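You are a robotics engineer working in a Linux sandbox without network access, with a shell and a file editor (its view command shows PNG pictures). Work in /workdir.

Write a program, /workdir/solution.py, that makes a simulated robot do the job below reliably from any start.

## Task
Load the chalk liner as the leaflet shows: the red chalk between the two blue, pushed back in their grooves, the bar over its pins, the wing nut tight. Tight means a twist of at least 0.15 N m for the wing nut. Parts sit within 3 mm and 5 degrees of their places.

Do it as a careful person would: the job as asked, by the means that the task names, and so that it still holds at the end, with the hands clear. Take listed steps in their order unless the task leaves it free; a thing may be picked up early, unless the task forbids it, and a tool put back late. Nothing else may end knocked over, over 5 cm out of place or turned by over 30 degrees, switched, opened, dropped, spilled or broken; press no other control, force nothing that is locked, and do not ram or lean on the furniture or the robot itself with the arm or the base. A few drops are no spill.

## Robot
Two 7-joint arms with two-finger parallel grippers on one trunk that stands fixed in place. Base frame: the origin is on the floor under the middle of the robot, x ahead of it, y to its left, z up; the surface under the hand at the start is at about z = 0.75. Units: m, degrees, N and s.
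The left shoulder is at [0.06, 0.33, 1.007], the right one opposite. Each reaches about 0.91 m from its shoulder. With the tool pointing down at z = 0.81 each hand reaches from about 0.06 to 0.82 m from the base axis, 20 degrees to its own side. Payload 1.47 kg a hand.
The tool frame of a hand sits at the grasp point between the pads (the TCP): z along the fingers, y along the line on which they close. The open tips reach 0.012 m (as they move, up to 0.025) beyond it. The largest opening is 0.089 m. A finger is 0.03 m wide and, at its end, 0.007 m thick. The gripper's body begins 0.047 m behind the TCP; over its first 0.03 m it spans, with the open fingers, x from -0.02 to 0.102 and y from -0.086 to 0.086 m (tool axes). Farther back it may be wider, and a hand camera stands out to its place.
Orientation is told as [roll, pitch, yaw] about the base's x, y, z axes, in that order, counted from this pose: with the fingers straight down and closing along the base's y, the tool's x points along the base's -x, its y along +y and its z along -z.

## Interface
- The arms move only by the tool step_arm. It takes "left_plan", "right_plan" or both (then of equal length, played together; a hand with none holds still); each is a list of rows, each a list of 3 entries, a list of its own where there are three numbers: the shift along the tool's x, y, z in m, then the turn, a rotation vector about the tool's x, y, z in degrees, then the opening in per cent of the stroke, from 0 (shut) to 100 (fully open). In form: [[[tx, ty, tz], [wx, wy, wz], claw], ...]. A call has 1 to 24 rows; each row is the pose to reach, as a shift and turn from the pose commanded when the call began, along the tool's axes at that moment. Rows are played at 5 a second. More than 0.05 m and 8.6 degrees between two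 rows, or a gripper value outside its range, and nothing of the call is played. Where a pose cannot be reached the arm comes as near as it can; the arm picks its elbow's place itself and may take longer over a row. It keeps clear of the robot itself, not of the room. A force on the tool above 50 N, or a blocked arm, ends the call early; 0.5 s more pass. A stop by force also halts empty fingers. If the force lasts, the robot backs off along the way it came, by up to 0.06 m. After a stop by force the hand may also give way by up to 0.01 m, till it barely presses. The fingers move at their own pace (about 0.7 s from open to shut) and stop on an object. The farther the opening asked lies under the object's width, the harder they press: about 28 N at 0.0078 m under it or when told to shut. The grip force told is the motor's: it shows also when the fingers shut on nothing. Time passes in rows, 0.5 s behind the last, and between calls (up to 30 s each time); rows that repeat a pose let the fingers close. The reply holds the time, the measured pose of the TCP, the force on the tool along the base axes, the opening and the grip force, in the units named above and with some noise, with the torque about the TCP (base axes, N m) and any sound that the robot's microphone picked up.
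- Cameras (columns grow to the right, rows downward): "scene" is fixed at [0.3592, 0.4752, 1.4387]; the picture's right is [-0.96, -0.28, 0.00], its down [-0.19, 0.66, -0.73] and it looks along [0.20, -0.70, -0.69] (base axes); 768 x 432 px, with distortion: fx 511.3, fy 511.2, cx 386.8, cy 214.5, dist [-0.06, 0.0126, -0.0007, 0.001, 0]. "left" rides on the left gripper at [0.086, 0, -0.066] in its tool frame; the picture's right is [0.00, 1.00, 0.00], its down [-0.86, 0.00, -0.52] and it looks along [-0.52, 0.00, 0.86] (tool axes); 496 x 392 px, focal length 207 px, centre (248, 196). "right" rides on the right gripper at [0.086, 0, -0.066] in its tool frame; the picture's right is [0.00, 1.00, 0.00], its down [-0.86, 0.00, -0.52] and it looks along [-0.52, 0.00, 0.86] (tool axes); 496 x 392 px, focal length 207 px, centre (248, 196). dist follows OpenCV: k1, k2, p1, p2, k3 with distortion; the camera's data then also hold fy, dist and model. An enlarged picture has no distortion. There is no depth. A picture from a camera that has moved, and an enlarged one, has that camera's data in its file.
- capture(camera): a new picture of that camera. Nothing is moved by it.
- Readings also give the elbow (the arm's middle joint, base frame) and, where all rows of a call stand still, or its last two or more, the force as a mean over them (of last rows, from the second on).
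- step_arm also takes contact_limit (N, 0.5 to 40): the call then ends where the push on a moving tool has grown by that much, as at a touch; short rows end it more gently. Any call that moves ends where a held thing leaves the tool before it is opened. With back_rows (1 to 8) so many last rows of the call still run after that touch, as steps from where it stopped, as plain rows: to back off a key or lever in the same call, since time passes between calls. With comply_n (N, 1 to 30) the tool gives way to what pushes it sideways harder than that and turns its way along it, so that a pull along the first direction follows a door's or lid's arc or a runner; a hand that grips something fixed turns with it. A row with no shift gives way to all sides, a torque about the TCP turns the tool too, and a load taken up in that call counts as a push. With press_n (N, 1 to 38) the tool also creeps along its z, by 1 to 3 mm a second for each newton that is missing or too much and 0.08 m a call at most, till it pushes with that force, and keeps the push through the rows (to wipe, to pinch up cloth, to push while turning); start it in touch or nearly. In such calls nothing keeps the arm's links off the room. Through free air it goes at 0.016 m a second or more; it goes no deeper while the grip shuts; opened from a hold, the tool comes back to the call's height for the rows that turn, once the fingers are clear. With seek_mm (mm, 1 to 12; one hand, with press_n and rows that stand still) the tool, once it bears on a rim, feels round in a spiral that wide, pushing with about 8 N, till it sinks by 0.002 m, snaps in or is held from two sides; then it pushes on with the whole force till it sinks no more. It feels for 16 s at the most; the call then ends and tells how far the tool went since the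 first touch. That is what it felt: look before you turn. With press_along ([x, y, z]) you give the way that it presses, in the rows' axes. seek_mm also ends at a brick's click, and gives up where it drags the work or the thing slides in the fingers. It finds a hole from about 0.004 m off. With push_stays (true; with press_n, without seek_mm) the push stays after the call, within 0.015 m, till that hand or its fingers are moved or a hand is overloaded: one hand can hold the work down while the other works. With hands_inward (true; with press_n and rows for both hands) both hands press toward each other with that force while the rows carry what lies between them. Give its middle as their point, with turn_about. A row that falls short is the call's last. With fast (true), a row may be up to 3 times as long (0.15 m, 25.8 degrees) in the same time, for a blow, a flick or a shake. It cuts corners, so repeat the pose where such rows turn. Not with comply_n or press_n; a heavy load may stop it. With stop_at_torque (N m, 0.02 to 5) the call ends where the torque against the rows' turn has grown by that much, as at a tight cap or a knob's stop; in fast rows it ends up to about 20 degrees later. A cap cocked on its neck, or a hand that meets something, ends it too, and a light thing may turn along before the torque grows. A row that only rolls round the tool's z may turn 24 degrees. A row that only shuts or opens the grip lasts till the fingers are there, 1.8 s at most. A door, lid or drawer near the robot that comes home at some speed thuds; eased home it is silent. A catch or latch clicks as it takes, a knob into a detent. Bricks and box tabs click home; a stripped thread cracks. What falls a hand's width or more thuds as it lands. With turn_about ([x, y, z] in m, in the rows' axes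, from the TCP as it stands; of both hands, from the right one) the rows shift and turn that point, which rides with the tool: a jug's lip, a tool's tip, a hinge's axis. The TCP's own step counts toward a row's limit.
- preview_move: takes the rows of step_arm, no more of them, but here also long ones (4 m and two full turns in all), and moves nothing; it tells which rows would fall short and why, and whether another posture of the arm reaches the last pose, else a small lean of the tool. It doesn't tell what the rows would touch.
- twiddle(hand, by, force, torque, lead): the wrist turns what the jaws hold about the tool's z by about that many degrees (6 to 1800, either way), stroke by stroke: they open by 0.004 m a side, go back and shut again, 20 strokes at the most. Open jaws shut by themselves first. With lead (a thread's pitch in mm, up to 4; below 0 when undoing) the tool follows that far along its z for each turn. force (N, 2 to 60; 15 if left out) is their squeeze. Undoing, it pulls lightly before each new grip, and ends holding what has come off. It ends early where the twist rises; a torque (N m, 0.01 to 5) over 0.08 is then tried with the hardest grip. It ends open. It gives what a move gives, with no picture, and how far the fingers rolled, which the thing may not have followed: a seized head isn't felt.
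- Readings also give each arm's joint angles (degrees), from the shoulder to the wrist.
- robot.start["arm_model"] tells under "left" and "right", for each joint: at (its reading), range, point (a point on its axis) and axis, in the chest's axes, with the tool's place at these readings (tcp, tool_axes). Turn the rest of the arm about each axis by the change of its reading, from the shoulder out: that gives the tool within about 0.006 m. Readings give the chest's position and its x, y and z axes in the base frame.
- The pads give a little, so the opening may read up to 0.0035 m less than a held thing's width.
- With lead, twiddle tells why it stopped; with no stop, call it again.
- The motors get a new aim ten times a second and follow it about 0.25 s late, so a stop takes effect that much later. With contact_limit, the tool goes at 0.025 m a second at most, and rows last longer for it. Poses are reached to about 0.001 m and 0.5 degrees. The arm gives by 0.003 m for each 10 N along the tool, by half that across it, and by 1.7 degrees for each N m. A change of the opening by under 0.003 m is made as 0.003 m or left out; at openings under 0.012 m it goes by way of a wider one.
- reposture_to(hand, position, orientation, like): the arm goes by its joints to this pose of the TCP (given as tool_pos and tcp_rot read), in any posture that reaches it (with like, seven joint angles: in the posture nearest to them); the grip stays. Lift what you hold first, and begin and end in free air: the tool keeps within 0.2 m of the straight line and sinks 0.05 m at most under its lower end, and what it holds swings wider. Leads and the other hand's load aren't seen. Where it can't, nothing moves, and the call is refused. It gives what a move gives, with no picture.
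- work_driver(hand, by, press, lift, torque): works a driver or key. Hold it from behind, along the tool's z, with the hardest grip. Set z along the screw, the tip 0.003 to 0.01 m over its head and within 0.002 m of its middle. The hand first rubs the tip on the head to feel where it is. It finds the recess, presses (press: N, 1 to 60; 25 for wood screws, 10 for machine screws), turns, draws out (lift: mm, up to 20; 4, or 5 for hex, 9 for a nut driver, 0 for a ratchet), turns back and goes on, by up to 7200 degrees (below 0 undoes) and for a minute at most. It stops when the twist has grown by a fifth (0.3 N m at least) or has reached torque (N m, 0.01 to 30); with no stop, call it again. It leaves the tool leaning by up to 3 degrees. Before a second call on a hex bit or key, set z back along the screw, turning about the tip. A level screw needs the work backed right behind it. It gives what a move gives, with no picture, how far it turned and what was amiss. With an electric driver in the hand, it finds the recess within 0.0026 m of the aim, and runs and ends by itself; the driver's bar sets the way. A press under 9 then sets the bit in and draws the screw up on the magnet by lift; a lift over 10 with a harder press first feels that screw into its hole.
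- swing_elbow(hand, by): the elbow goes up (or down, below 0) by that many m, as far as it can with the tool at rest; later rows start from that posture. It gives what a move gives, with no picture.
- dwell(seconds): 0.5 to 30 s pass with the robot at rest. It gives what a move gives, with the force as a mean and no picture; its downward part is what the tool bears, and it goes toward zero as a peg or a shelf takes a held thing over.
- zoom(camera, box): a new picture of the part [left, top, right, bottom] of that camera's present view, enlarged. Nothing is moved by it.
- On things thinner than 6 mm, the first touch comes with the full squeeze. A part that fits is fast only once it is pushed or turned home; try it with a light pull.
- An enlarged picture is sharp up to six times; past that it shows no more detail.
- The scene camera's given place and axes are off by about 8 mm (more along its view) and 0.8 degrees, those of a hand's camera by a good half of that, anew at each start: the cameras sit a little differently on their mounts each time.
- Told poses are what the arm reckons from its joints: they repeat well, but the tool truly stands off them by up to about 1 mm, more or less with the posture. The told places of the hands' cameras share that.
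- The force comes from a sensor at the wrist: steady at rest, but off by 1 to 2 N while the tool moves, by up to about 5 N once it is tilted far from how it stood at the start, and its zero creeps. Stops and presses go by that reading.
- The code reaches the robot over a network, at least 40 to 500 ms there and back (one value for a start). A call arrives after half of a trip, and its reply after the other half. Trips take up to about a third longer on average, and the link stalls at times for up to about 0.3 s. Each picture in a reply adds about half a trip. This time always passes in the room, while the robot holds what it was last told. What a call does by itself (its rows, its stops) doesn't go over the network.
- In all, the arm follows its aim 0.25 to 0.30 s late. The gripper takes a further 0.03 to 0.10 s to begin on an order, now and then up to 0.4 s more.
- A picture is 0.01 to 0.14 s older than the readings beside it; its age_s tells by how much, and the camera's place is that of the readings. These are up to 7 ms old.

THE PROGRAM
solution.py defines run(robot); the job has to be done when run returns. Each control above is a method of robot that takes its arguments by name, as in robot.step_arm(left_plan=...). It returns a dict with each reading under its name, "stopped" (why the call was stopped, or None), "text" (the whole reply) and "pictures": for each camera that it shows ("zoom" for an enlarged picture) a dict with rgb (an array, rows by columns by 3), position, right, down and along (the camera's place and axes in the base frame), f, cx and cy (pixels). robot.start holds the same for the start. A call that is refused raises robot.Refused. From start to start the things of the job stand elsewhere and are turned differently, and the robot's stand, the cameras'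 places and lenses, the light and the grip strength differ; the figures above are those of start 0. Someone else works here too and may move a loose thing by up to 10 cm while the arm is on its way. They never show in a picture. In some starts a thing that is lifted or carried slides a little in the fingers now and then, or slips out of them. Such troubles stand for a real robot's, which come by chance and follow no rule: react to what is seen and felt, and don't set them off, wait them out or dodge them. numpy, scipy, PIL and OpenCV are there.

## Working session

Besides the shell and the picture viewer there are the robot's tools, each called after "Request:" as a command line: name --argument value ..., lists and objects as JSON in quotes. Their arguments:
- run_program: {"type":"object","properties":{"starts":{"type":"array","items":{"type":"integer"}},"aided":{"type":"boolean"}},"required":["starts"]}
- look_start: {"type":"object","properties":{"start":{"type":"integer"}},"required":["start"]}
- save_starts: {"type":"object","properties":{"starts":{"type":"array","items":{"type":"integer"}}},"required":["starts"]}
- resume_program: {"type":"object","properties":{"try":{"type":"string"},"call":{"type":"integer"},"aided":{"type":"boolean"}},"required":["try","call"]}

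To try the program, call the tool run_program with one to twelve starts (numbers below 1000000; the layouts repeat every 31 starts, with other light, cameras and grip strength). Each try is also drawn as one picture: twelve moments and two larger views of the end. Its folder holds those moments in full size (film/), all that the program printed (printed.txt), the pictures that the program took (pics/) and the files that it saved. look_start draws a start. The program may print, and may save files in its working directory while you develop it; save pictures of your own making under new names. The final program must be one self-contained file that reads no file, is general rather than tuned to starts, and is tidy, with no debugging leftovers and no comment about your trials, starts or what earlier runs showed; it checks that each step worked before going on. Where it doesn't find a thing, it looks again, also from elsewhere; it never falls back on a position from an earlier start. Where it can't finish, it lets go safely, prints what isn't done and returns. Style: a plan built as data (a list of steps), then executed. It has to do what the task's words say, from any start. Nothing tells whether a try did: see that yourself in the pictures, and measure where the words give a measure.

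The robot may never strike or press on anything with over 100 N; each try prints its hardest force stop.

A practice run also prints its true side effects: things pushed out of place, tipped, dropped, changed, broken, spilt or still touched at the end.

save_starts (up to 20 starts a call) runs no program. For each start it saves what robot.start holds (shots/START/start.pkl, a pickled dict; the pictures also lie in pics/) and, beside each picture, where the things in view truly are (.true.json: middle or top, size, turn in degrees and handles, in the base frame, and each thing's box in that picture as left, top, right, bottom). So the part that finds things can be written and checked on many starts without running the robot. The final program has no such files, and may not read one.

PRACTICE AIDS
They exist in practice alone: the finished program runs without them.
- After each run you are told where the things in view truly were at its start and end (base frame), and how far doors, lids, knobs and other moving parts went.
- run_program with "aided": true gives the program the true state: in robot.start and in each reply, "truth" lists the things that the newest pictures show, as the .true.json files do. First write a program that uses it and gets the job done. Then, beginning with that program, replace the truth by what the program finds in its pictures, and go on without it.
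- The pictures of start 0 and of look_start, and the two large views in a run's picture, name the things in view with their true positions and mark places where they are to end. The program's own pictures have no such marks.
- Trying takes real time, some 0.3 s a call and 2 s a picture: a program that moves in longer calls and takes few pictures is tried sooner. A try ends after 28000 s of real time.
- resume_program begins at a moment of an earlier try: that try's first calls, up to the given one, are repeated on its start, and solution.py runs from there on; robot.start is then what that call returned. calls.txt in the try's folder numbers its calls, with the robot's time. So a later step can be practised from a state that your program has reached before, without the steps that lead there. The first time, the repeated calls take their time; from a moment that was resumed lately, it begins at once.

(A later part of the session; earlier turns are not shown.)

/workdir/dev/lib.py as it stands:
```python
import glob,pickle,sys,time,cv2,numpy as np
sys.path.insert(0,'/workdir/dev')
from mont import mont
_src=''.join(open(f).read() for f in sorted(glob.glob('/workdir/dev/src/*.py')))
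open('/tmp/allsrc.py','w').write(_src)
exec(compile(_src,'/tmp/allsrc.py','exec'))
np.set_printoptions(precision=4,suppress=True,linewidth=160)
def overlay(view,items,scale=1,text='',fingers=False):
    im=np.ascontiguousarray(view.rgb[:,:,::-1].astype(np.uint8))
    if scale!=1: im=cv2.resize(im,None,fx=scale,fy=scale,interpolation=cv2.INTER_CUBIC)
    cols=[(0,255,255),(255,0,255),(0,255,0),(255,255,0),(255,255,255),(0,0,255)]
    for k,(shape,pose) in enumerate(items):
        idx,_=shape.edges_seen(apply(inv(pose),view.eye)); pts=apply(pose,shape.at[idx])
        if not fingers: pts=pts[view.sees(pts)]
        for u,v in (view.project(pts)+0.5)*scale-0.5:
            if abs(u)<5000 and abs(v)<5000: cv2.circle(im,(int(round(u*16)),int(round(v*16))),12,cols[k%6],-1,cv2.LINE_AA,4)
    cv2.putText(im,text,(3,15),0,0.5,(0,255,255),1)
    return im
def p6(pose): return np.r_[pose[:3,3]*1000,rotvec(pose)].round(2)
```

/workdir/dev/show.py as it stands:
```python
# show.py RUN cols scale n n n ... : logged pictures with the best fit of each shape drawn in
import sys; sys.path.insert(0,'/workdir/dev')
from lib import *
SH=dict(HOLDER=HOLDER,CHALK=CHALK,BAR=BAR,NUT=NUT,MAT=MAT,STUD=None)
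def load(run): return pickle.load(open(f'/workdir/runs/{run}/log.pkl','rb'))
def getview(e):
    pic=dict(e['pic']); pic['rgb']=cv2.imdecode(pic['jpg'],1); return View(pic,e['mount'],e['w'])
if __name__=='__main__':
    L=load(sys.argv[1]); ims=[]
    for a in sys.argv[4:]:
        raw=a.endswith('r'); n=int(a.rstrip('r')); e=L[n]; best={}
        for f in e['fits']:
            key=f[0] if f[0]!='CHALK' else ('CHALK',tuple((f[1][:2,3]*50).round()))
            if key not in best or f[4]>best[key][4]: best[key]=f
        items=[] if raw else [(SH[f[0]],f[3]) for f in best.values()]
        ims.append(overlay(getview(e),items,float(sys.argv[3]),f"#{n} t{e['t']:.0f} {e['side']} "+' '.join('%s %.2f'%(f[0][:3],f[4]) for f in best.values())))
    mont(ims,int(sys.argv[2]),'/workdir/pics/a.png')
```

Request:
run_program --starts '[14,28,22,18]' --aided true

```text
start 14: the program ran to its end; ended at 874 s after 521 calls; force stops 0; side effects: none; picture: runs/030_start14/film.png
truly, at the start (base frame, m): blue chalk middle [0.726, -0.335, 0.775], turned -90.0 degrees; red chalk middle [0.681, -0.335, 0.775], turned -90.0 degrees; blue chalk middle [0.771, -0.335, 0.775], turned -90.0 degrees; clamp bar middle [0.72, 0.07, 0.774], turned -180.0 degrees; wing nut middle [0.825, 0.058, 0.768], turned 71.0 degrees
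truly, at the end (base frame, m): blue chalk middle [0.69, -0.185, 0.778], turned 90.0 degrees; red chalk middle [0.725, -0.185, 0.778], turned 90.0 degrees; blue chalk middle [0.76, -0.185, 0.778], turned 90.0 degrees; clamp bar middle [0.725, -0.145, 0.787], turned 180.0 degrees; wing nut middle [0.833, 0.052, 0.768], turned 66.0 degrees
truly, parts that move: stationery drawer slides from 0 (shut) to 270 (open) mm: 0 at the start, 0 to 0 on the way, 0 at the end; white-clipped folder cover turns from 0 (shut) to 182 (open) degrees: -0 at the start, -0 to -0 on the way, -0 at the end; navy folder cover turns from 0 (shut) to 182 (open) degrees: -0 at the start, -0 to -0 on the way, -0 at the end
ee holder #164 score 0.72 n 342 moved [ 0.1 -0.1  0. ] at 724.1 -123.1 763.7 -0.4 -0.0 -0.0
[ 843.2]   see red chalk #164 True score 0.91 n 76 moved [0.  0.1 0. ] at 724.2 -185.7 778.7 0.0 0.0 -89.5
[ 843.2]   on_holder red chalk [ 0.18 -0.75 -0.43] 0.7
done: the red chalk back in the middle groove
[ 843.2] == seat_chalk (0,)
[ 843.2]   on_holder blue chalk [ 0.05 -0.61 -0.32] 0.4
[ 845.1]   see holder #165 score 0.72 n 339 moved [-0.   0.1  0. ] at 724.1 -123.0 763.7 -0.4 -0.2 -0.0
[ 845.1]   see blue chalk #165 True score 0.81 n 76 moved [-0.1 -0.1 -0. ] at 689.0 -185.6 778.7 0.0 0.0 -89.7
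[ 845.1]   on_holder blue chalk [-0.04 -0.73 -0.36] 0.5
done: a blue chalk back in the near groove
[ 845.1] == seat_bar ()
[ 845.1]   on_holder bar [-0.21  0.28  0.25] 0.4
[ 846.9]   see holder #166 score 0.72 n 341 moved [ 0.1 -0.  -0.1] at 724.2 -123.0 763.7 -0.4 0.0 -0.0
[ 846.9]   see bar #166 True score 0.82 n 195 moved [-0.1 -0.  -0. ] at 724.0 -145.1 788.0 0.1 -0.2 -0.0
[ 846.9]   on_holder bar [-0.27  0.28  0.2 ] 0.5
done: the bar over its pins
[ 846.9] == check_chalks ()
[ 846.9]   on_holder blue chalk [-0.04 -0.73 -0.36] 0.5
[ 848.8]   see holder #167 score 0.71 n 347 moved [ 0.1 -0.2  0.1] at 724.4 -123.3 763.8 -0.4 -0.1 -0.0
[ 848.8]   see blue chalk #167 True score 0.82 n 76 moved [ 0.   0.1 -0. ] at 689.3 -185.8 778.8 0.0 0.0 -89.8
[ 848.8]   on_holder blue chalk [-0.   -0.67 -0.39] 0.5
[ 848.8]   on_holder red chalk [ 0.18 -0.75 -0.43] 0.7
[ 850.7]   see holder #168 score 0.73 n 335 moved [-0.4  0.3 -0. ] at 724.0 -122.9 763.7 -0.4 -0.1 -0.0
[ 850.7]   see red chalk #168 True score 0.92 n 76 moved [-0. -0. -0.] at 724.1 -185.6 778.7 0.0 0.0 -89.5
[ 850.7]   on_holder red chalk [ 0.17 -0.78 -0.46] 0.7
[ 850.7]   on_holder blue chalk [-0.28 -0.76 -0.42] 0.4
[ 852.4]   see holder #169 score 0.71 n 341 moved [ 0.2 -0.  -0. ] at 724.2 -123.0 763.7 -0.4 -0.0 -0.0
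[ 852.4]   see blue chalk #169 True score 0.95 n 65 moved [-0.  0.  0.] at 758.9 -185.6 778.7 0.0 0.0 -90.1
[ 852.4]   on_holder blue chalk [-0.28 -0.73 -0.4 ] 0.4
done: the chalks still right back
[ 852.4] == start_nut ()
[ 863.2]   confirm wing nut #170 True best 0.64 826.3 56.3 768.9 87.4 42.1 64.4
[ 863.2] scoop wing nut
  setback: the wing nut lies where no hand can take it
[ 863.2] == make_safe ()
[ 863.2] == hands_clear ()
NOT DONE: the wing nut on its thread; the wing nut run down; the chalks right back before they are clamped; the wing nut tight; every part seen in its place; the hands clear

start 28: the program ran to its end; ended at 772 s after 540 calls; force stops 0; side effects: none; picture: runs/030_start28/film.png
truly, at the start (base frame, m): blue chalk middle [0.676, -0.335, 0.775], turned -90.0 degrees; red chalk middle [0.631, -0.335, 0.775], turned -90.0 degrees; blue chalk middle [0.721, -0.335, 0.775], turned -90.0 degrees; clamp bar middle [0.67, 0.07, 0.774], turned 180.0 degrees; wing nut middle [0.759, 0.08, 0.768], turned -36.0 degrees; liner holder middle [0.675, -0.108, 0.781], turned 180.0 degrees
truly, at the end (base frame, m): blue chalk middle [0.68, -0.175, 0.778], turned 94.0 degrees; red chalk middle [0.715, -0.173, 0.778], turned 94.0 degrees; blue chalk middle [0.75, -0.17, 0.778], turned -86.0 degrees; clamp bar middle [0.712, -0.133, 0.787], turned -175.0 degrees; wing nut middle [0.711, -0.123, 0.8], turned 105.0 degrees
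truly, parts that move: stationery drawer slides from 0 (shut) to 270 (open) mm: 0 at the start, 0 to 0 on the way, 0 at the end; white-clipped folder cover turns from 0 (shut) to 182 (open) degrees: -0 at the start, -0 to -0 on the way, -0 at the end; manila folder cover turns from 0 (shut) to 182 (open) degrees: -0 at the start, -0 to -0 on the way, -0 at the end; navy folder cover turns from 0 (shut) to 182 (open) degrees: -0 at the start, -0 to -0 on the way, -0 at the end
4 5.2
[ 742.2]   on_holder wing nut [4.24 2.62 0.27] 74.2
[ 742.2]   on_stud #130 True score 0.58 n 145 -0.6 1.1 1.5 -0.4 -0.1 104.2 h 0.35 holder 704.7 -113.5 763.2 -0.3 0.4 5.2
[ 749.0] STOP right stopped in row 3 (right hand): the torque grew by the amount asked; the commanded pose is now the measured one at [ 710.4 -124.1  825.8] F [-2.6  0.5 -0.1] M [-0.02 -0.16  0.01]
[ 749.0]   spin 180 {'press_n': 28, 'stop_at_torque': 0.3} wrist -84 -> -80 moved [ 2.6  2.  -0.1] z 825.8 F [-2.6  0.5 -0.1] M [-0.02 -0.16  0.01] w 3.1
[ 749.0]     ease z 825.8 F [-2.6  0.5 -0.1] M [-0.02 -0.16  0.01]
done: the wing nut tight
[ 751.5] == check_all ()
[ 751.5]   on_holder blue chalk [-0.22 -0.95 -0.61] 0.6
[ 755.1]   see holder #131 score 0.51 n 338 moved [5.  3.2 0.1] at 709.7 -110.3 763.2 -0.4 -0.1 4.5
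[ 755.1]   see blue chalk #131 True score 0.71 n 76 moved [0.  0.2 0.2] at 679.6 -175.5 778.2 -0.0 0.0 95.0
[ 755.1]   on_holder blue chalk [-0.17 -0.76 -0.4 ] 0.6
[ 755.1]   on_holder red chalk [ 0.38 -0.41 -0.32] 0.5
[ 756.5]   see holder #132 score 0.69 n 319 moved [-0.3 -0.2 -0.1] at 709.5 -110.4 763.1 -0.2 -0.3 4.6
[ 756.5]   see red chalk #132 True score 0.91 n 76 moved [-0.2 -0.   0. ] at 714.6 -172.6 778.1 0.0 0.0 -85.0
[ 756.5]   on_holder red chalk [ 0.17 -0.41 -0.28] 0.5
[ 756.5]   on_holder blue chalk [-0.1   0.27 -0.53] 0.6
[ 757.9]   see holder #133 score 0.71 n 334 moved [0.  0.1 0. ] at 709.5 -110.4 763.2 -0.3 -0.3 4.6
[ 757.9]   see blue chalk #133 True score 0.70 n 75 moved [ 0.3 -0.1 -0. ] at 749.4 -169.1 778.1 0.0 -0.0 94.2
[ 757.9]   on_holder blue chalk [ 0.15  0.16 -0.54] 0.5
[ 757.9]   on_holder bar [-0.04 -0.02 -0.05] 0.7
[ 759.2]   see holder #134 score 0.69 n 335 moved [ 0.2 -0.1  0. ] at 709.7 -110.4 763.2 -0.3 -0.3 4.6
[ 759.2]   see bar #134 True score 0.79 n 189 moved [0.1 0.1 0.1] at 711.5 -132.7 787.3 0.1 0.1 4.9
[ 759.2]   on_holder bar [0.06 0.04 0.03] 0.6
[ 759.2]   on_holder wing nut [5.48 2.37 0.02] 80.4
[ 760.8]   see holder #135 score 0.67 n 379 moved [-0.   0.2  0. ] at 709.7 -110.3 763.2 -0.4 -0.0 4.6
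[ 760.8]   on_holder wing nut [5.48 2.37 0.02] 80.4
[ 760.8]   on_stud #136 True score 0.58 n 215 0.1 0.2 2.3 0.9 -1.2 100.1 h 1.98 holder 709.7 -110.3 763.2 -0.4 -0.0 4.6
[ 760.8]   on_holder wing nut [0.   0.   1.98] 79.9
done: every part seen in its place
[ 760.8] == hands_clear ()
[ 771.5]   reposture right [-25.1, -10.4, 1.6, 121.2, 0.2, 68.9, -113.3] -> [-111.6, 48.8, 112.2, 117.2, -44.3, 87.3, -76.8]
done: the hands clear

start 22: the program ran to its end; ended at 598 s after 418 calls; force stops 0; side effects: none; picture: runs/030_start22/film.png
truly, at the start (base frame, m): blue chalk middle [0.626, -0.135, 0.775], turned -90.0 degrees; red chalk middle [0.581, -0.135, 0.775], turned -90.0 degrees; blue chalk middle [0.671, -0.135, 0.775], turned -90.0 degrees; clamp bar middle [0.62, 0.27, 0.774], turned 180.0 degrees; wing nut middle [0.718, 0.252, 0.768], turned -170.0 degrees; liner holder middle [0.625, 0.092, 0.781], turned 180.0 degrees; liner parts board middle [0.645, 0.07, 0.764], turned -90.0 degrees; stationery drawer middle [0.414, 0.15, 0.637], slid to 0.0 (shut 0.0, open 0.27)
truly, at the end (base frame, m): blue chalk middle [0.598, 0.001, 0.778], turned 93.0 degrees; red chalk middle [0.633, 0.003, 0.778], turned 93.0 degrees; blue chalk middle [0.668, 0.005, 0.778], turned 93.0 degrees; clamp bar middle [0.631, 0.043, 0.787], turned -177.0 degrees; wing nut middle [0.631, 0.053, 0.8], turned -130.0 degrees; index card middle [0.71, 0.47, 0.751], turned -87.0 degrees; navy folder cover middle [0.777, -0.448, 0.754], turned to -0.0 degrees (shut 0.0, open 182.0); manila folder cover middle [0.776, -0.421, 0.759], turned to -0.0 degrees (shut 0.0, open 182.0); white-clipped folder cover middle [0.789, -0.408, 0.766], turned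 to -0.0 degrees (shut 0.0, open 182.0); navy folder middle [0.782, -0.435, 0.752], turned -97.0 degrees; rubber stamp middle [0.81, 0.48, 0.789], turned -85.0 degrees; white-clipped folder middle [0.795, -0.395, 0.763], turned -98.0 degrees
truly, parts that move: stationery drawer slides from 0 (shut) to 270 (open) mm: 0 at the start, 0 to 0 on the way, 0 at the end; navy folder cover turns from 0 (shut) to 182 (open) degrees: -0 at the start, -0 to -0 on the way, -0 at the end; manila folder cover turns from 0 (shut) to 182 (open) degrees: -0 at the start, -0 to -0 on the way, -0 at the end; white-clipped folder cover turns from 0 (shut) to 182 (open) degrees: -0 at the start, -0 to -0 on the way, -0 at the end
65.7 764.1 -0.2 0.0 0.4
[ 571.3]   on_holder wing nut [ 3.81  1.01 -0.73] 53.7
[ 571.3]   on_stud #91 True score 0.68 n 188 0.6 1.2 1.7 0.1 -0.4 -127.5 h 0.50 holder 627.5 65.7 764.1 -0.2 0.0 0.4
[ 577.7] STOP left stopped in row 2 (left hand): the torque grew by the amount asked; the commanded pose is now the measured one at [629.5  51.9 825.9] F [-1.6  0.6  2. ] M [ 0.07  0.06 -0.01]
[ 577.7]   spin 180 {'press_n': 28, 'stop_at_torque': 0.3} wrist -78 -> -76 moved [ 0.2 -0.4 -0.2] z 825.9 F [-1.6  0.6  2. ] M [ 0.07  0.06 -0.01] w 2.8
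[ 577.7]     ease z 825.9 F [-1.6  0.6  2. ] M [ 0.07  0.06 -0.01]
done: the wing nut tight
[ 579.9] == check_all ()
[ 579.9]   on_holder blue chalk [-0.2  -0.58 -0.24] 0.3
[ 582.8]   see holder #92 score 0.71 n 341 moved [ 1.6 -0.5 -0.2] at 629.1 65.2 763.9 -0.7 0.3 3.6
[ 582.8]   see blue chalk #92 True score 0.92 n 66 moved [-0.1 -0.4 -0.7] at 597.8 0.4 778.9 0.0 0.0 -86.9
[ 582.8]   on_holder blue chalk [-0.31 -0.92 -0.92] 0.9
[ 582.8]   on_holder red chalk [-0.31 -0.23 -0.28] 0.3
[ 584.5]   see holder #93 score 0.80 n 359 moved [-0.1  0.3 -0.1] at 629.0 65.5 763.8 -0.5 0.2 3.6
[ 584.5]   see red chalk #93 True score 0.74 n 80 moved [ 0.1 -0.5 -0.3] at 632.8 3.0 778.8 0.0 0.1 -86.2
[ 584.5]   on_holder red chalk [-0.2  -0.77 -0.6 ] 0.6
[ 584.5]   on_holder blue chalk [ 0.02 -0.73 -0.35] 0.3
[ 586.1]   see holder #94 score 0.77 n 441 moved [0.1 0.5 0.2] at 629.1 66.0 764.0 -0.4 0.3 3.6
[ 586.1]   see blue chalk #94 True score 0.87 n 82 moved [-0.1 -0.3  0.1] at 667.9 5.4 779.0 0.0 0.0 -87.1
[ 586.1]   on_holder blue chalk [-0.09 -1.05 -0.25] 0.7
[ 586.1]   on_holder bar [ 0.24 -0.36 -0.03] 0.5
[ 587.4]   see holder #95 score 0.79 n 444 moved [ 0.1 -0.2 -0.1] at 629.2 65.8 764.0 -0.3 0.2 3.5
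[ 587.4]   see bar #95 True score 0.79 n 230 moved [-0.2  0.3  0. ] at 630.7 43.5 788.1 0.1 0.3 3.9
[ 587.4]   on_holder bar [ 0.08 -0.06 -0.01] 0.6
[ 587.4]   on_holder wing nut [ 2.33 -1.57 -1.1 ] 50.1
[ 588.8]   see holder #96 score 0.81 n 419 moved [ 0.1 -0.2 -0.1] at 629.3 65.7 763.9 -0.4 0.1 3.5
[ 588.8]   on_holder wing nut [ 2.33 -1.57 -1.1 ] 50.1
[ 588.8]   on_stud #97 True score 0.61 n 202 -0.1 -0.0 0.2 -1.0 -0.1 -132.5 h 0.24 holder 629.3 65.7 763.9 -0.4 0.1 3.5
[ 588.8]   on_holder wing nut [-0.    0.    0.24] 47.5
done: every part seen in its place
[ 588.8] == hands_clear ()
[ 598.1]   reposture left [-10.4, -10.1, -12.5, 121.1, -1.8, 68.8, -112.2] -> [-111.8, 49.2, 112.4, 117.4, -44.3, 87.4, -77.2]
done: the hands clear

start 18: the program ran to its end; ended at 909 s after 655 calls; force stops 0; side effects: none; picture: runs/030_start18/film.png
truly, at the start (base frame, m): blue chalk middle [0.626, -0.285, 0.775], turned -90.0 degrees; red chalk middle [0.581, -0.285, 0.775], turned -90.0 degrees; blue chalk middle [0.671, -0.285, 0.775], turned -90.0 degrees; clamp bar middle [0.62, 0.12, 0.774], turned 180.0 degrees; wing nut middle [0.7, 0.139, 0.768], turned -72.0 degrees; liner holder middle [0.625, -0.058, 0.781], turned 180.0 degrees; liner parts board middle [0.645, -0.08, 0.764], turned -90.0 degrees; index card middle [0.71, 0.32, 0.751], turned -87.0 degrees; stationery drawer middle [0.414, 0.0, 0.637], slid to 0.0 (shut 0.0, open 0.27); liner leaflet middle [0.868, -0.078, 0.883], turned -89.0 degrees; rubber stamp middle [0.81, 0.33, 0.789], turned -85.0 degrees
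truly, at the end (base frame, m): blue chalk middle [0.673, -0.142, 0.778], turned 94.0 degrees; red chalk middle [0.638, -0.144, 0.778], turned 94.0 degrees; blue chalk middle [0.603, -0.147, 0.778], turned 95.0 degrees; clamp bar middle [0.634, -0.105, 0.787], turned -175.0 degrees; wing nut middle [0.634, -0.095, 0.8], turned -142.0 degrees; index card middle [0.71, 0.32, 0.751], turned -87.0 degrees; manila folder cover middle [0.776, -0.571, 0.759], turned to -0.0 degrees (shut 0.0, open 182.0); white-clipped folder cover middle [0.789, -0.558, 0.766], turned to -0.0 degrees (shut 0.0, open 182.0); navy folder cover middle [0.777, -0.598, 0.754], turned to -0.0 degrees (shut 0.0, open 182.0); navy folder middle [0.782, -0.585, 0.752], turned -97.0 degrees; white-clipped folder middle [0.795, -0.545, 0.763], turned -98.0 degrees
truly, parts that move: stationery drawer slides from 0 (shut) to 270 (open) mm: 0 at the start, 0 to 0 on the way, 0 at the end; manila folder cover turns from 0 (shut) to 182 (open) degrees: -0 at the start, -0 to -0 on the way, -0 at the end; white-clipped folder cover turns from 0 (shut) to 182 (open) degrees: -0 at the start, -0 to -0 on the way, -0 at the end; navy folder cover turns from 0 (shut) to 182 (open) degrees: -0 at the start, -0 to -0 on the way, -0 at the end
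.1 0.9
[ 877.6]   on_holder wing nut [ 2.89 -0.58 -1.99] 39.4
[ 877.6]   on_stud #165 True score 0.61 n 188 0.7 0.6 1.0 -0.2 0.0 -139.9 h 0.24 holder 631.6 -81.5 764.0 -0.1 0.1 0.9
[ 884.4] STOP left stopped in row 2 (left hand): the torque grew by the amount asked; the commanded pose is now the measured one at [633.9 -95.  824.9] F [-1.4  1.3  1.5] M [ 0.02  0.05 -0.02]
[ 884.4]   spin 180 {'press_n': 28, 'stop_at_torque': 0.3} wrist -76 -> -73 moved [0.6 0.2 0.1] z 824.9 F [-1.4  1.3  1.5] M [ 0.02  0.05 -0.02] w 2.9
[ 884.4]     ease z 824.9 F [-1.4  1.3  1.5] M [ 0.02  0.05 -0.02]
done: the wing nut tight
[ 886.6] == check_all ()
[ 886.6]   on_holder blue chalk [ 0.17 -0.65  0.25] 0.2
[ 889.3]   see holder #166 score 0.70 n 374 moved [0.1 0.  0.1] at 631.7 -81.5 764.1 -0.1 0.1 5.8
[ 889.3]   see blue chalk #166 True score 0.81 n 67 moved [-0.3  0.4 -0.4] at 603.1 -146.9 779.1 -0.0 -0.0 -84.6
[ 889.3]   on_holder blue chalk [-0.04 -0.25 -0.19] 0.4
[ 889.3]   on_holder red chalk [-0.21 -0.56  0.21] 0.4
[ 891.3]   see holder #167 score 0.79 n 431 moved [ 0.4 -0.1 -0.2] at 632.1 -81.6 763.9 0.0 0.1 5.7
[ 891.3]   see red chalk #167 True score 0.78 n 80 moved [-0.2  0.4 -0.2] at 637.9 -143.4 778.9 0.0 0.0 -84.0
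[ 891.3]   on_holder red chalk [-0.37 -0.1   0.05] 0.3
[ 891.3]   on_holder blue chalk [ 0.35 -0.88  0.32] 0.8
[ 893.2]   see holder #168 score 0.78 n 448 moved [ 0.2 -0.2 -0.1] at 632.3 -81.7 763.8 0.1 0.1 5.7
[ 893.2]   see blue chalk #168 True score 0.73 n 81 moved [-0.2  0.4 -0.2] at 673.6 -140.4 778.8 0.0 0.0 -85.0
[ 893.2]   on_holder blue chalk [ 0.22 -0.51  0.11] 0.7
[ 893.2]   on_holder bar [ 0.07 -0.35 -0.01] 0.4
[ 895.1]   see holder #169 score 0.77 n 392 moved [ 0.1 -0.5  0. ] at 632.4 -82.3 763.8 0.2 0.2 5.7
[ 895.1]   see bar #169 True score 0.83 n 226 moved [-0.5  0.3 -0. ] at 634.3 -104.8 787.7 0.0 0.0 5.9
[ 895.1]   on_holder bar [-0.42  0.   -0.03] 0.3
[ 895.1]   on_holder wing nut [ 1.98 -0.58 -2.86] 37.2
[ 897.3]   see holder #170 score 0.80 n 380 moved [ 0.6  0.  -0. ] at 633.0 -82.3 763.8 0.1 0.1 5.6
[ 897.3]   on_holder wing nut [ 1.98 -0.58 -2.86] 37.2
[ 897.3]   on_stud #171 True score 0.61 n 175 0.0 0.3 -0.3 -0.6 0.5 -146.5 h 0.12 holder 633.0 -82.3 763.8 0.1 0.1 5.6
[ 897.3]   on_holder wing nut [0.   0.   0.12] 33.5
done: every part seen in its place
[ 897.3] == hands_clear ()
[ 909.1]   reposture left [-7.8, -10.1, -14.7, 120.7, -2.5, 69.1, -111.3] -> [-111.9, 48.5, 112.2, 117.3, -44.1, 87.2, -77.2]
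done: the hands clear
```

```bash
cd /workdir; for s in 14 28 22 18; do echo "--- $s"; grep -v on_holder runs/030_start$s/printed.txt | grep "setback\|pick \|put_down\|scoop\|push_back\|SHORT\|SOUND\|reposture\|Trace" | cut -c1-250 | head -40; done
```

```text
--- 14
[  11.9]   reposture right [-31.7, -10.0, 7.4, 121.2, 1.5, 68.6, -114.6] -> [-111.9, 49.5, 112.7, 117.6, -44.8, 87.4, -76.8]
[  24.4]   reposture left [0.4, -10.7, -21.9, 120.9, -4.7, 68.9, -109.5] -> [-112.2, 48.4, 112.4, 117.6, -43.9, 86.8, -77.3]
[ 121.3] pick blue chalk right cost 0.61 w 10.0 tool [ 770.2 -289.   793.4] z [ 0.  0. -1.] x [-0.01 -1.    0.  ] held 45.9 0.0 20.9 0.0 175.8 -0.0 [-16.  60.  43.  50. -37.  80.  76.]
[ 160.8] pick red chalk right cost 0.61 w 10.0 tool [ 679.8 -288.8  793.7] z [ 0.  0. -1.] x [ 0. -1.  0.] held 46.0 0.0 18.2 0.0 -179.8 0.0 [-46.  53.  64.  83. -48.  74. -59.]
[ 207.2] pick blue chalk right cost 0.61 w 10.0 tool [ 724.4 -288.7  791. ] z [ 0.  0. -1.] x [ 0. -1.  0.] held 46.0 0.0 16.8 -0.0 -177.6 -0.0 [-38.  56.  58.  72. -46.  76. -42.]
[ 252.9] pick bar left cost 0.40 w 45.0 tool [719.4  69.7 795.6] z [-0.  0. -1.] x [-1. -0.  0.] held 0.0 0.0 21.0 0.0 -179.9 0.0 [-106.   59.  114.  116.  -52.   95.  -71.]
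[ 277.0] put_down 564.1 -64.9 754.4 0.0 0.0 0.0 tool z [-0.01  0.   -1.  ] x [-1.    0.01  0.01] wrist_at 128
[ 293.4] pick bar right cost 0.40 w 45.0 tool [564.8 -65.1 775.4] z [-0. -0. -1.] x [-1.  0.  0.] held 0.0 -0.0 21.0 -0.0 179.8 -0.0 [-108.   55.  113.  117.  -49.   92.  -73.]
[ 353.3] scoop wing nut
[ 353.3] pick wing nut left cost 5.32 w 32.1 tool [818.5  54.2 792. ] z [ 0.58  0.1  -0.81] x [0.8  0.14 0.59] held -13.7 -5.9 18.6 -54.5 27.5 -53.9 [ -7.  71.  70.  45. -63.  90. -45.]
  setback: the fingers did not shut on the wing nut
[ 411.8] scoop wing nut
  setback: the wing nut lies where no hand can take it
[ 452.3] scoop wing nut
  setback: the wing nut lies where no hand can take it
[ 495.2] scoop wing nut
  setback: the wing nut lies where no hand can take it
[ 536.7] scoop wing nut
  setback: the wing nut lies where no hand can take it
[ 576.1] scoop wing nut
  setback: the wing nut lies where no hand can take it
[ 615.0] scoop wing nut
  setback: the wing nut lies where no hand can take it
[ 656.0] scoop wing nut
  setback: the wing nut lies where no hand can take it
[ 697.0] scoop wing nut
  setback: the wing nut lies where no hand can take it
[ 738.2] scoop wing nut
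  setback: the wing nut lies where no hand can take it
[ 779.6] scoop wing nut
  setback: the wing nut lies where no hand can take it
[ 817.8]   reposture right [-127.6, 27.5, 115.3, 119.6, -25.3, 74.7, -92.8] -> [-112.0, 49.0, 112.5, 117.5, -44.5, 87.3, -77.1]
[ 821.4] scoop wing nut
  setback: the wing nut lies where no hand can take it
[ 863.2] scoop wing nut
  setback: the wing nut lies where no hand can take it
--- 28
[  11.1]   reposture right [-43.7, -10.4, 18.8, 120.8, 3.5, 69.0, -116.3] -> [-111.8, 48.6, 112.1, 117.1, -44.0, 87.3, -77.6]
[  22.6]   reposture left [-29.3, -10.1, 5.4, 121.1, 1.0, 68.6, -114.3] -> [-112.0, 48.6, 112.3, 117.3, -44.0, 87.2, -77.1]
[ 109.8] pick blue chalk right cost 0.61 w 10.0 tool [ 720.4 -382.5  790.2] z [ 0.  0. -1.] x [-0.  1.  0.] held 46.0 0.0 16.7 180.0 0.0 -4.0 [-19.  47.  34.  71. -25.  70.  95.]
[ 146.0] pick red chalk right cost 0.61 w 10.0 tool [ 630.1 -289.   793.3] z [ 0.  0. -1.] x [ 0. -1.  0.] held 46.0 0.0 18.3 0.0 180.0 -0.0 [-58.  41.  66. 103. -41.  65. -38.]
[ 187.7] pick blue chalk right cost 0.61 w 10.0 tool [ 675.1 -289.3  793.3] z [ 0.  0. -1.] x [ 0. -1.  0.] held 46.0 0.0 18.3 -0.0 179.9 0.0 [-49.  47.  62.  90. -44.  70. -39.]
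[ 230.0] pick bar right cost 0.81 w 45.0 tool [678.7  69.4 792.1] z [ 0.1  -0.   -0.99] x [-0.99 -0.   -0.1 ] held 10.5 0.0 16.7 -0.0 -173.9 0.0 [  9.  66.  56.  47. -50.  85. -33.]
[ 286.5] scoop wing nut
[ 286.5] pick wing nut left cost 2.14 w 24.8 tool [757.2  79.1 789.6] z [ 0.1  -0.02 -0.99] x [ 0.98 -0.17  0.1 ] held 1.9 -9.6 21.4 -93.0 -12.0 27.3 [ -4.  68.  61.  47. -54.  86.  -4.]
[ 317.4] pick wing nut right cost 1.50 w 17.3 tool [514.5 -67.3 775.9] z [-0. -0. -1.] x [ 0.99 -0.14  0.  ] held 0.0 -8.6 19.5 -89.3 12.8 12.8 [-116.   42.  112.  118.  -39.   82.  -82.]
[ 340.2] put_down 597.1 -275.5 768.5 89.4 -12.3 12.8 tool z [ 0.02 -0.   -1.  ] x [ 1.   -0.02  0.02] wrist_at 21
[ 359.9] pick wing nut right cost 2.61 w 34.8 tool [ 590.3 -293.6  789.2] z [ 0.27 -0.11 -0.96] x [-0.04 -0.99  0.1 ] held -20.9 -0.0 19.5 -64.8 64.8 -72.0 [-52.  24.  59. 117. -26.  54. -20.]
[ 379.4] put_down 512.7 -63.2 752.4 21.5 5.8 30.0 tool z [ 0.48 -0.83 -0.3 ] x [ 0.16 -0.25  0.96] wrist_at 106
[ 396.4] pick wing nut right cost 0.00 w 2.8 tool [513.2 -59.7 784.7] z [ 0. -0. -1.] x [0.86 0.51 0.  ] held 0.0 -0.0 34.7 -180.0 0.0 0.1 [ -2.  29.  40. 105. -22.  55. 149.]
[ 582.5] push_back blue chalk 0.00377164565757053
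[ 602.1] push_back blue chalk 0.0017612440922665507
  setback: the nut is not tight on the bar
[ 771.5]   reposture right [-25.1, -10.4, 1.6, 121.2, 0.2, 68.9, -113.3] -> [-111.6, 48.8, 112.2, 117.2, -44.3, 87.3, -76.8]
--- 22
[   7.5]   reposture right [48.2, -23.9, -62.5, 119.7, -21.7, 73.3, -95.3] -> [-112.2, 48.7, 112.5, 117.5, -44.0, 87.0, -77.5]
[  14.7]   reposture left [10.8, -11.8, -31.7, 120.9, -6.8, 69.1, -107.9] -> [-111.7, 49.2, 112.3, 117.2, -44.3, 87.5, -76.9]
[  76.0]   reposture left [-27.4, -10.2, 3.4, 121.1, 0.9, 68.8, -114.4] -> [-111.8, 49.1, 112.5, 117.5, -44.5, 87.4, -76.8]
[ 104.3] pick blue chalk right cost 0.61 w 10.0 tool [670.2 -89.  793.6] z [ 0.  0. -1.] x [ 0.01 -1.    0.  ] held 46.0 0.0 18.3 -0.0 -180.0 -0.0 [ -5.  42.  38.  80. -28.  66.  97.]
[ 138.3] pick red chalk right cost 0.61 w 10.0 tool [580.6 -88.6 793.6] z [ 0.  0. -1.] x [ 0.01 -1.    0.  ] held 46.0 0.0 18.2 0.0 -179.8 0.0 [-43.  37.  70. 110. -40.  62. -16.]
[ 173.6] pick blue chalk right cost 0.61 w 10.0 tool [625.4 -88.5 793.7] z [ 0.  0. -1.] x [ 0. -1.  0.] held 46.0 0.0 18.3 0.0 -180.0 0.0 [-36.  43.  66.  99. -43.  66. -17.]
[ 217.4] pick bar left cost 0.00 w 45.0 tool [619.8 270.2 791.3] z [ 0.   -0.01 -1.  ] x [1.   0.01 0.  ] held 0.0 -0.0 16.7 -180.0 0.0 -0.1 [-53.  52.  74.  98. -53.  73. -66.]
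[ 250.8] pick wing nut left cost 1.50 w 17.3 tool [715.6 251.9 788.4] z [ 0. -0. -1.] x [-0.98 -0.18  0.  ] held 0.0 -8.6 19.5 -89.4 -12.7 -12.7 [-27.  46.  51.  83. -37.  68.  49.]
[ 270.1] put_down 545.7 209.9 768.9 -17.1 118.8 118.9 tool z [ 0.02  0.03 -1.  ] x [-1.   -0.01 -0.02] wrist_at 152
[ 284.3] pick wing nut left cost 1.18 w 34.8 tool [538.7 227.  785.6] z [ 0.28 -0.   -0.96] x [0.01 1.   0.  ] held -16.5 0.0 17.3 -69.2 69.2 -69.4 [-54.  50.  79. 108. -53.  70. -96.]
[ 305.7] put_down 464.6 137.6 752.8 22.0 0.1 0.3 tool z [ 0.1  -0.91 -0.4 ] x [ 0.   -0.4   0.92] wrist_at 47
[ 324.1] pick wing nut left cost 0.00 w 2.8 tool [464.4 138.8 785.1] z [ 0. -0. -1.] x [-1.   -0.01  0.  ] held -0.0 0.0 34.7 0.0 179.9 0.0 [-61.  50.  91. 128. -56.  67. -40.]
[ 598.1]   reposture left [-10.4, -10.1, -12.5, 121.1, -1.8, 68.8, -112.2] -> [-111.8, 49.2, 112.4, 117.4, -44.3, 87.4, -77.2]
--- 18
[   7.6]   reposture right [51.4, -27.0, -64.0, 119.8, -24.9, 74.3, -92.8] -> [-111.9, 48.9, 112.3, 117.3, -44.0, 87.2, -77.1]
[  62.7]   reposture left [52.5, -27.5, -64.5, 119.3, -25.5, 75.1, -92.4] -> [-111.5, 49.4, 112.3, 117.2, -44.6, 87.7, -77.1]
[  92.6] pick blue chalk right cost 0.61 w 10.0 tool [ 625.7 -239.9  794.3] z [ 0.  0. -1.] x [ 0. -1.  0.] held 46.0 0.0 18.3 -0.0 179.9 0.0 [-21.  27.  34. 102. -18.  56. 101.]
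  setback: the fingers did not shut on the blue chalk
[ 111.4] pick blue chalk right cost 0.61 w 10.0 tool [ 625.8 -239.7  794.3] z [ 0.  0. -1.] x [ 0. -1.  0.] held 46.0 0.0 18.3 -0.0 179.9 0.0 [-21.  28.  35. 101. -18.  57. 101.]
  setback: the fingers did not shut on the blue chalk
[ 129.5] pick blue chalk right cost 0.61 w 10.0 tool [ 625.4 -240.2  794.2] z [ 0.  0. -1.] x [ 0.01 -1.    0.  ] held 46.0 0.0 18.3 0.0 -180.0 0.0 [-21.  28.  35. 101. -19.  57. 101.]
[ 169.1] pick red chalk right cost 0.61 w 10.0 tool [ 580.3 -240.   794.3] z [ 0.  0. -1.] x [ 0. -1.  0.] held 46.0 0.0 18.3 -0.0 179.9 0.0 [-63.  33.  72. 115. -36.  59. -34.]
  setback: the fingers did not shut on the red chalk
[ 197.8] pick red chalk right cost 0.61 w 10.0 tool [ 580.5 -239.4  794.4] z [ 0.  0. -1.] x [ 0. -1.  0.] held 46.0 0.0 18.4 0.0 179.9 -0.0 [-26.  22.  39. 109. -18.  54. 121.]
[ 238.6] pick blue chalk right cost 0.61 w 10.0 tool [ 670.1 -239.9  794.3] z [ 0.  0. -1.] x [ 0. -1.  0.] held 46.0 0.0 18.3 0.0 179.9 -0.0 [-45.  46.  62.  92. -43.  69. -34.]
  setback: the fingers did not shut on the blue chalk
[ 262.5] pick blue chalk right cost 0.61 w 10.0 tool [ 671.2 -240.2  794.3] z [ 0.  0. -1.] x [-0.01 -1.    0.  ] held 46.0 0.0 18.3 0.0 179.9 -0.0 [-20.  38.  37.  87. -24.  64. 102.]
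  setback: the fingers did not shut on the blue chalk
[ 289.5] pick blue chalk right cost 0.61 w 10.0 tool [ 671.2 -240.3  794.3] z [ 0.  0. -1.] x [-0.01 -1.    0.  ] held 46.0 0.0 18.3 -0.0 179.9 0.0 [-20.  37.  37.  88. -24.  63. 102.]
[ 330.5] pick bar left cost 0.00 w 45.0 tool [619.9 119.5 792.2] z [ 0.   -0.01 -1.  ] x [-1. -0.  0.] held 0.0 0.0 16.7 -0.0 -179.9 0.0 [-112.   49.  112.  117.  -45.   88.  -77.]
[ 382.2] pick wing nut left cost 1.50 w 17.3 tool [701.  137.2 788.9] z [ 0.  0. -1.] x [-0.34  0.94  0.  ] held 0.0 8.6 19.5 16.7 -118.7 118.7 [-26.  56.  64.  78. -50.  76. -21.]
[ 401.9] put_down 546.0 58.4 769.5 -16.9 118.8 118.8 tool z [ 0.02  0.01 -1.  ] x [ 1.   -0.04  0.02] wrist_at -41
[ 417.4] pick wing nut left cost 1.58 w 34.8 tool [539.   75.4 787. ] z [ 0.4  -0.01 -0.92] x [0.02 1.   0.  ] held -16.5 -0.0 19.1 -69.1 69.1 -69.4 [-29.  34.  68. 113. -37.  59.  57.]
[ 434.2] put_down 464.7 -13.6 753.4 22.0 0.0 0.2 tool z [-0.04 -0.92 -0.38] x [ 0.01 -0.38  0.93] wrist_at 37
[ 454.4] pick wing nut left cost 0.00 w 2.8 tool [467.4  -9.5 785.7] z [-0.  0. -1.] x [-1.   -0.01  0.  ] held -0.0 -0.0 34.7 -0.0 179.9 0.0 [-30.  50.  80. 112. -54.  69. -28.]
  setback: the left hand was stopped: stopped in row 2 (left hand): the held thing left the tool; the commanded pose is now the measured one
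[ 496.3] pick wing nut left cost 0.00 w 2.8 tool [467.5 -10.2 785.6] z [ 0. -0. -1.] x [-1.   -0.03  0.  ] held 0.0 0.0 34.7 -0.0 -180.0 0.0 [-32.  47.  81. 116. -53.  66.  -7.]
  setback: the wing nut does not come up
[ 532.3] pick wing nut left cost 0.00 w 2.8 tool [466.5 -11.  785.7] z [-0.  0. -1.] x [-1.   -0.05  0.  ] held 0.0 0.0 34.7 0.0 -180.0 0.0 [-32.  49.  82. 116. -55.  68.  -6.]
  setback: the wing nut is no longer where it was
[ 562.8] pick wing nut left cost 0.00 w 2.8 tool [483.3 -64.2 785.7] z [ 0. -0. -1.] x [-0.98 -0.2   0.  ] held -0.0 -0.0 34.7 -0.0 179.9 -0.0 [-17.  48.  74. 107. -50.  68.  36.]
[ 909.1]   reposture left [-7.8, -10.1, -14.7, 120.7, -2.5, 69.1, -111.3] -> [-111.9, 48.5, 112.2, 117.3, -44.1, 87.2, -77.2]
```

```bash
cd /workdir && grep -v on_holder runs/030_start28/printed.txt | sed -n '/== run_nut_down/,$p' | grep "spin 1\|on_stud\|ease" | cut -c1-220; python3 dev/show.py 030_start14 2 1.5 170 170r
```

```text
[ 437.7]   on_stud #71 True score 0.64 n 187 -0.2 1.2 7.9 0.2 -0.3 99.4 h 6.71 holder 674.0 -124.7 763.2 -0.4 -0.1 1.1
[ 445.9]   spin 180 {'press_n': 12, 'stop_at_torque': 0.12} wrist -58 -> 109 moved [ 0.7  0.1 -0.6] z 832.5 F [-4.6 -1.9 11.4] M [-0.11  0.    0.02] w 2.8
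[ 448.5]     ease z 832.6 F [1.  1.5 1.8] M [-0.04 -0.18  0.02]
[ 454.2]   on_stud #73 True score 0.64 n 200 -0.2 1.2 7.4 0.5 0.0 -79.6 h 6.17 holder 674.7 -124.4 763.2 -0.4 -0.2 0.8
[ 462.4]   spin 180 {'press_n': 12, 'stop_at_torque': 0.12} wrist -60 -> 105 moved [ 1.   0.6 -0.8] z 831.3 F [-5.7 -1.7 11.9] M [-0.07  0.09  0.02] w 2.8
[ 463.7]     ease z 831.3 F [-0.7  0.4  2.7] M [-0.06 -0.05  0.02]
[ 469.9]   on_stud #75 True score 0.61 n 145 -0.3 1.2 6.8 0.1 -0.3 101.2 h 5.59 holder 675.4 -123.7 763.1 -0.3 -0.1 0.5
[ 478.1]   spin 180 {'press_n': 12, 'stop_at_torque': 0.12} wrist -62 -> 103 moved [ 0.3  0.9 -0.5] z 830.8 F [-5.9 -1.3 11.3] M [-0.04  0.02  0.03] w 2.8
[ 480.8]     ease z 830.8 F [-0.2  1.2  1.9] M [-0.07 -0.13  0.01]
[ 487.0]   on_stud #77 True score 0.57 n 167 -0.3 1.3 6.3 -0.1 0.2 -78.5 h 4.90 holder 675.9 -124.2 763.2 -0.4 -0.3 0.5
[ 494.5]   spin 180 {'press_n': 12, 'stop_at_torque': 0.12} wrist -64 -> 101 moved [ 0.5  1.  -0.8] z 830.5 F [-6.8 -1.4 12.1] M [-0.16  0.04  0.03] w 2.8
[ 495.8]     ease z 830.5 F [-1.7  0.1  3.3] M [-0.06 -0.11  0.02]
[ 501.9]   on_stud #79 True score 0.62 n 189 -0.5 1.3 5.5 -0.9 -1.1 101.7 h 4.21 holder 677.0 -123.2 763.0 -0.2 0.5 0.8
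[ 510.1]   spin 180 {'press_n': 12, 'stop_at_torque': 0.12} wrist -67 -> 98 moved [ 0.7  1.6 -0.6] z 829.6 F [-7.9 -0.3 12.4] M [-0.17  0.04  0.01] w 2.8
[ 511.4]     ease z 829.6 F [0.1 2.5 2.6] M [-0.06 -0.17  0.01]
[ 517.4]   on_stud #81 True score 0.62 n 187 -0.8 1.2 4.6 -0.3 -0.3 -77.8 h 3.26 holder 678.6 -123.6 763.2 -0.1 0.2 0.4
[ 524.8]   spin 180 {'press_n': 12, 'stop_at_torque': 0.12} wrist -69 -> 96 moved [ 1.2  2.4 -0.4] z 829.0 F [-6.3  1.6 11. ] M [-0.07 -0.04  0.01] w 2.8
[ 526.1]     ease z 829.0 F [-1.4  3.1  2.8] M [-0.01 -0.16  0.01]
[ 532.6]   on_stud #83 True score 0.59 n 145 -0.7 1.3 4.6 -0.6 -0.4 102.8 h 3.22 holder 680.1 -122.8 763.1 -0.2 0.6 -0.1
[ 542.4]   spin 180 {'press_n': 12, 'stop_at_torque': 0.12} wrist -70 -> 94 moved [ 1.   2.7 -0.7] z 828.1 F [-4.4  1.6 10.6] M [-0.22 -0.09  0.01] w 2.8
[ 543.7]     ease z 828.2 F [0.2 1.9 3.4] M [-0.14 -0.18  0.01]
[ 550.9]   on_stud #85 True score 0.59 n 145 -0.7 1.2 4.0 0.5 -0.5 -76.7 h 2.71 holder 682.9 -122.0 763.2 -0.3 0.6 -0.6
[ 558.2]   spin 180 {'press_n': 12, 'stop_at_torque': 0.12} wrist -72 -> 93 moved [ 0.5  2.1 -0.4] z 828.4 F [-4.9  0.5 11. ] M [-0.03 -0.05  0.02] w 2.8
[ 560.9]     ease z 828.4 F [0.4 2.7 2.1] M [-0.02 -0.17  0.01]
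[ 566.9]   on_stud #87 True score 0.58 n 145 -0.7 1.4 3.6 -0.3 -0.4 103.4 h 2.10 holder 684.6 -121.4 763.1 -0.2 0.5 -1.1
[ 575.3]   spin 180 {'press_n': 12, 'stop_at_torque': 0.12} wrist -74 -> 92 moved [ 0.5  1.  -0.4] z 827.8 F [-3.1  1.1  9.8] M [-0.04 -0.09  0.01] w 2.8
[ 577.9]     ease z 827.8 F [0.9 2.5 2.4] M [-0.03 -0.16  0.  ]
[ 617.4]   on_stud #94 True score 0.62 n 206 -0.3 0.6 2.2 0.4 0.2 -75.9 h 1.41 holder 689.8 -120.2 763.2 -0.5 -0.1 -1.6
[ 621.1]   on_stud #96 True score 0.59 n 145 -0.6 1.2 3.1 0.7 -0.5 -75.9 h 1.81 holder 689.6 -120.0 763.2 -0.4 0.5 -1.5
[ 633.1]   spin 180 {'press_n': 28, 'stop_at_torque': 0.3} wrist -76 -> 89 moved [ 1.1  1.4 -1.9] z 825.6 F [-11.2  -1.   27.9] M [-0.39  0.13  0.  ] w 2.8
[ 637.1]     ease z 825.9 F [1.1 1.7 2.7] M [-0.17 -0.14  0.04]
[ 643.3]   on_stud #98 True score 0.58 n 145 -0.5 0.8 2.3 -0.5 0.1 103.1 h 1.49 holder 690.6 -120.3 763.1 -0.5 0.2 -0.1
[ 653.6]   spin 180 {'press_n': 28, 'stop_at_torque': 0.3} wrist -77 -> 89 moved [ 0.8  1.6 -2.6] z 825.1 F [-10.8  -1.4  26.6] M [-0.16  0.12  0.  ] w 3.1
[ 657.5]     ease z 825.5 F [1.1 1.9 3.1] M [-0.09 -0.19  0.01]
[ 664.0]   on_stud #100 True score 0.59 n 145 -0.6 1.1 1.9 0.5 -0.5 -77.5 h 0.80 holder 693.7 -119.7 763.1 -0.4 0.4 0.3
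[ 674.3]   spin 180 {'press_n': 28, 'stop_at_torque': 0.3} wrist -77 -> 72 moved [ 0.6  2.  -1.7] z 824.9 F [-3.1 -0.1  3. ] M [-0.13 -0.04 -0.05] w 2.8
[ 674.3]     ease z 824.9 F [-3.1 -0.1  3. ] M [-0.13 -0.04 -0.05]
[ 680.8]   on_stud #102 True score 0.62 n 187 -0.5 0.4 2.0 0.1 0.6 120.6 h 1.45 holder 697.4 -117.0 762.9 0.1 -0.3 1.0
[ 688.7]   spin 180 {'press_n': 28, 'stop_at_torque': 0.3} wrist -96 -> -89 moved [ 2.5  1.8 -0.1] z 826.7 F [-3.1  0.3  1.7] M [-0.08 -0.09 -0.01] w 2.8
[ 688.7]     ease z 826.7 F [-3.1  0.3  1.7] M [-0.08 -0.09 -0.01]
[ 699.9]   on_stud #108 True score 0.59 n 215 -0.1 -0.0 2.7 0.7 -0.7 111.9 h 2.62 holder 700.1 -115.2 763.1 -0.2 -0.3 3.8
[ 703.8]   on_stud #111 True score 0.57 n 182 -0.2 0.6 3.3 0.6 -0.4 111.6 h 2.19 holder 699.9 -115.9 763.2 -0.4 -0.2 3.7
[ 718.8]   on_stud #121 True score 0.56 n 182 -0.4 0.7 3.2 0.4 -0.5 111.8 h 1.84 holder 700.2 -115.9 763.3 -0.5 -0.2 3.7
[ 726.1]   on_stud #126 True score 0.56 n 178 -0.5 1.0 2.3 0.0 -0.6 111.8 h 0.91 holder 700.4 -115.9 763.0 -0.2 0.0 3.6
[ 729.7]   on_stud #128 True score 0.63 n 187 -0.2 1.2 1.5 -0.5 -0.5 111.8 h 0.39 holder 700.5 -116.0 763.3 -0.1 -0.3 3.7
[ 737.8]   spin 180 {'press_n': 28, 'stop_at_torque': 0.3} wrist -90 -> -84 moved [3.  2.4 0. ] z 826.3 F [-2.2  0.7  0. ] M [-0.01 -0.12 -0.01] w 2.8
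[ 737.8]     ease z 826.3 F [-2.2  0.7  0. ] M [-0.01 -0.12 -0.01]
[ 742.2]   on_stud #130 True score 0.58 n 145 -0.6 1.1 1.5 -0.4 -0.1 104.2 h 0.35 holder 704.7 -113.5 763.2 -0.3 0.4 5.2
[ 749.0]   spin 180 {'press_n': 28, 'stop_at_torque': 0.3} wrist -84 -> -80 moved [ 2.6  2.  -0.1] z 825.8 F [-2.6  0.5 -0.1] M [-0.02 -0.16  0.01] w 3.1
[ 749.0]     ease z 825.8 F [-2.6  0.5 -0.1] M [-0.02 -0.16  0.01]
[ 760.8]   on_stud #136 True score 0.58 n 215 0.1 0.2 2.3 0.9 -1.2 100.1 h 1.98 holder 709.7 -110.3 763.2 -0.4 -0.0 4.6
```

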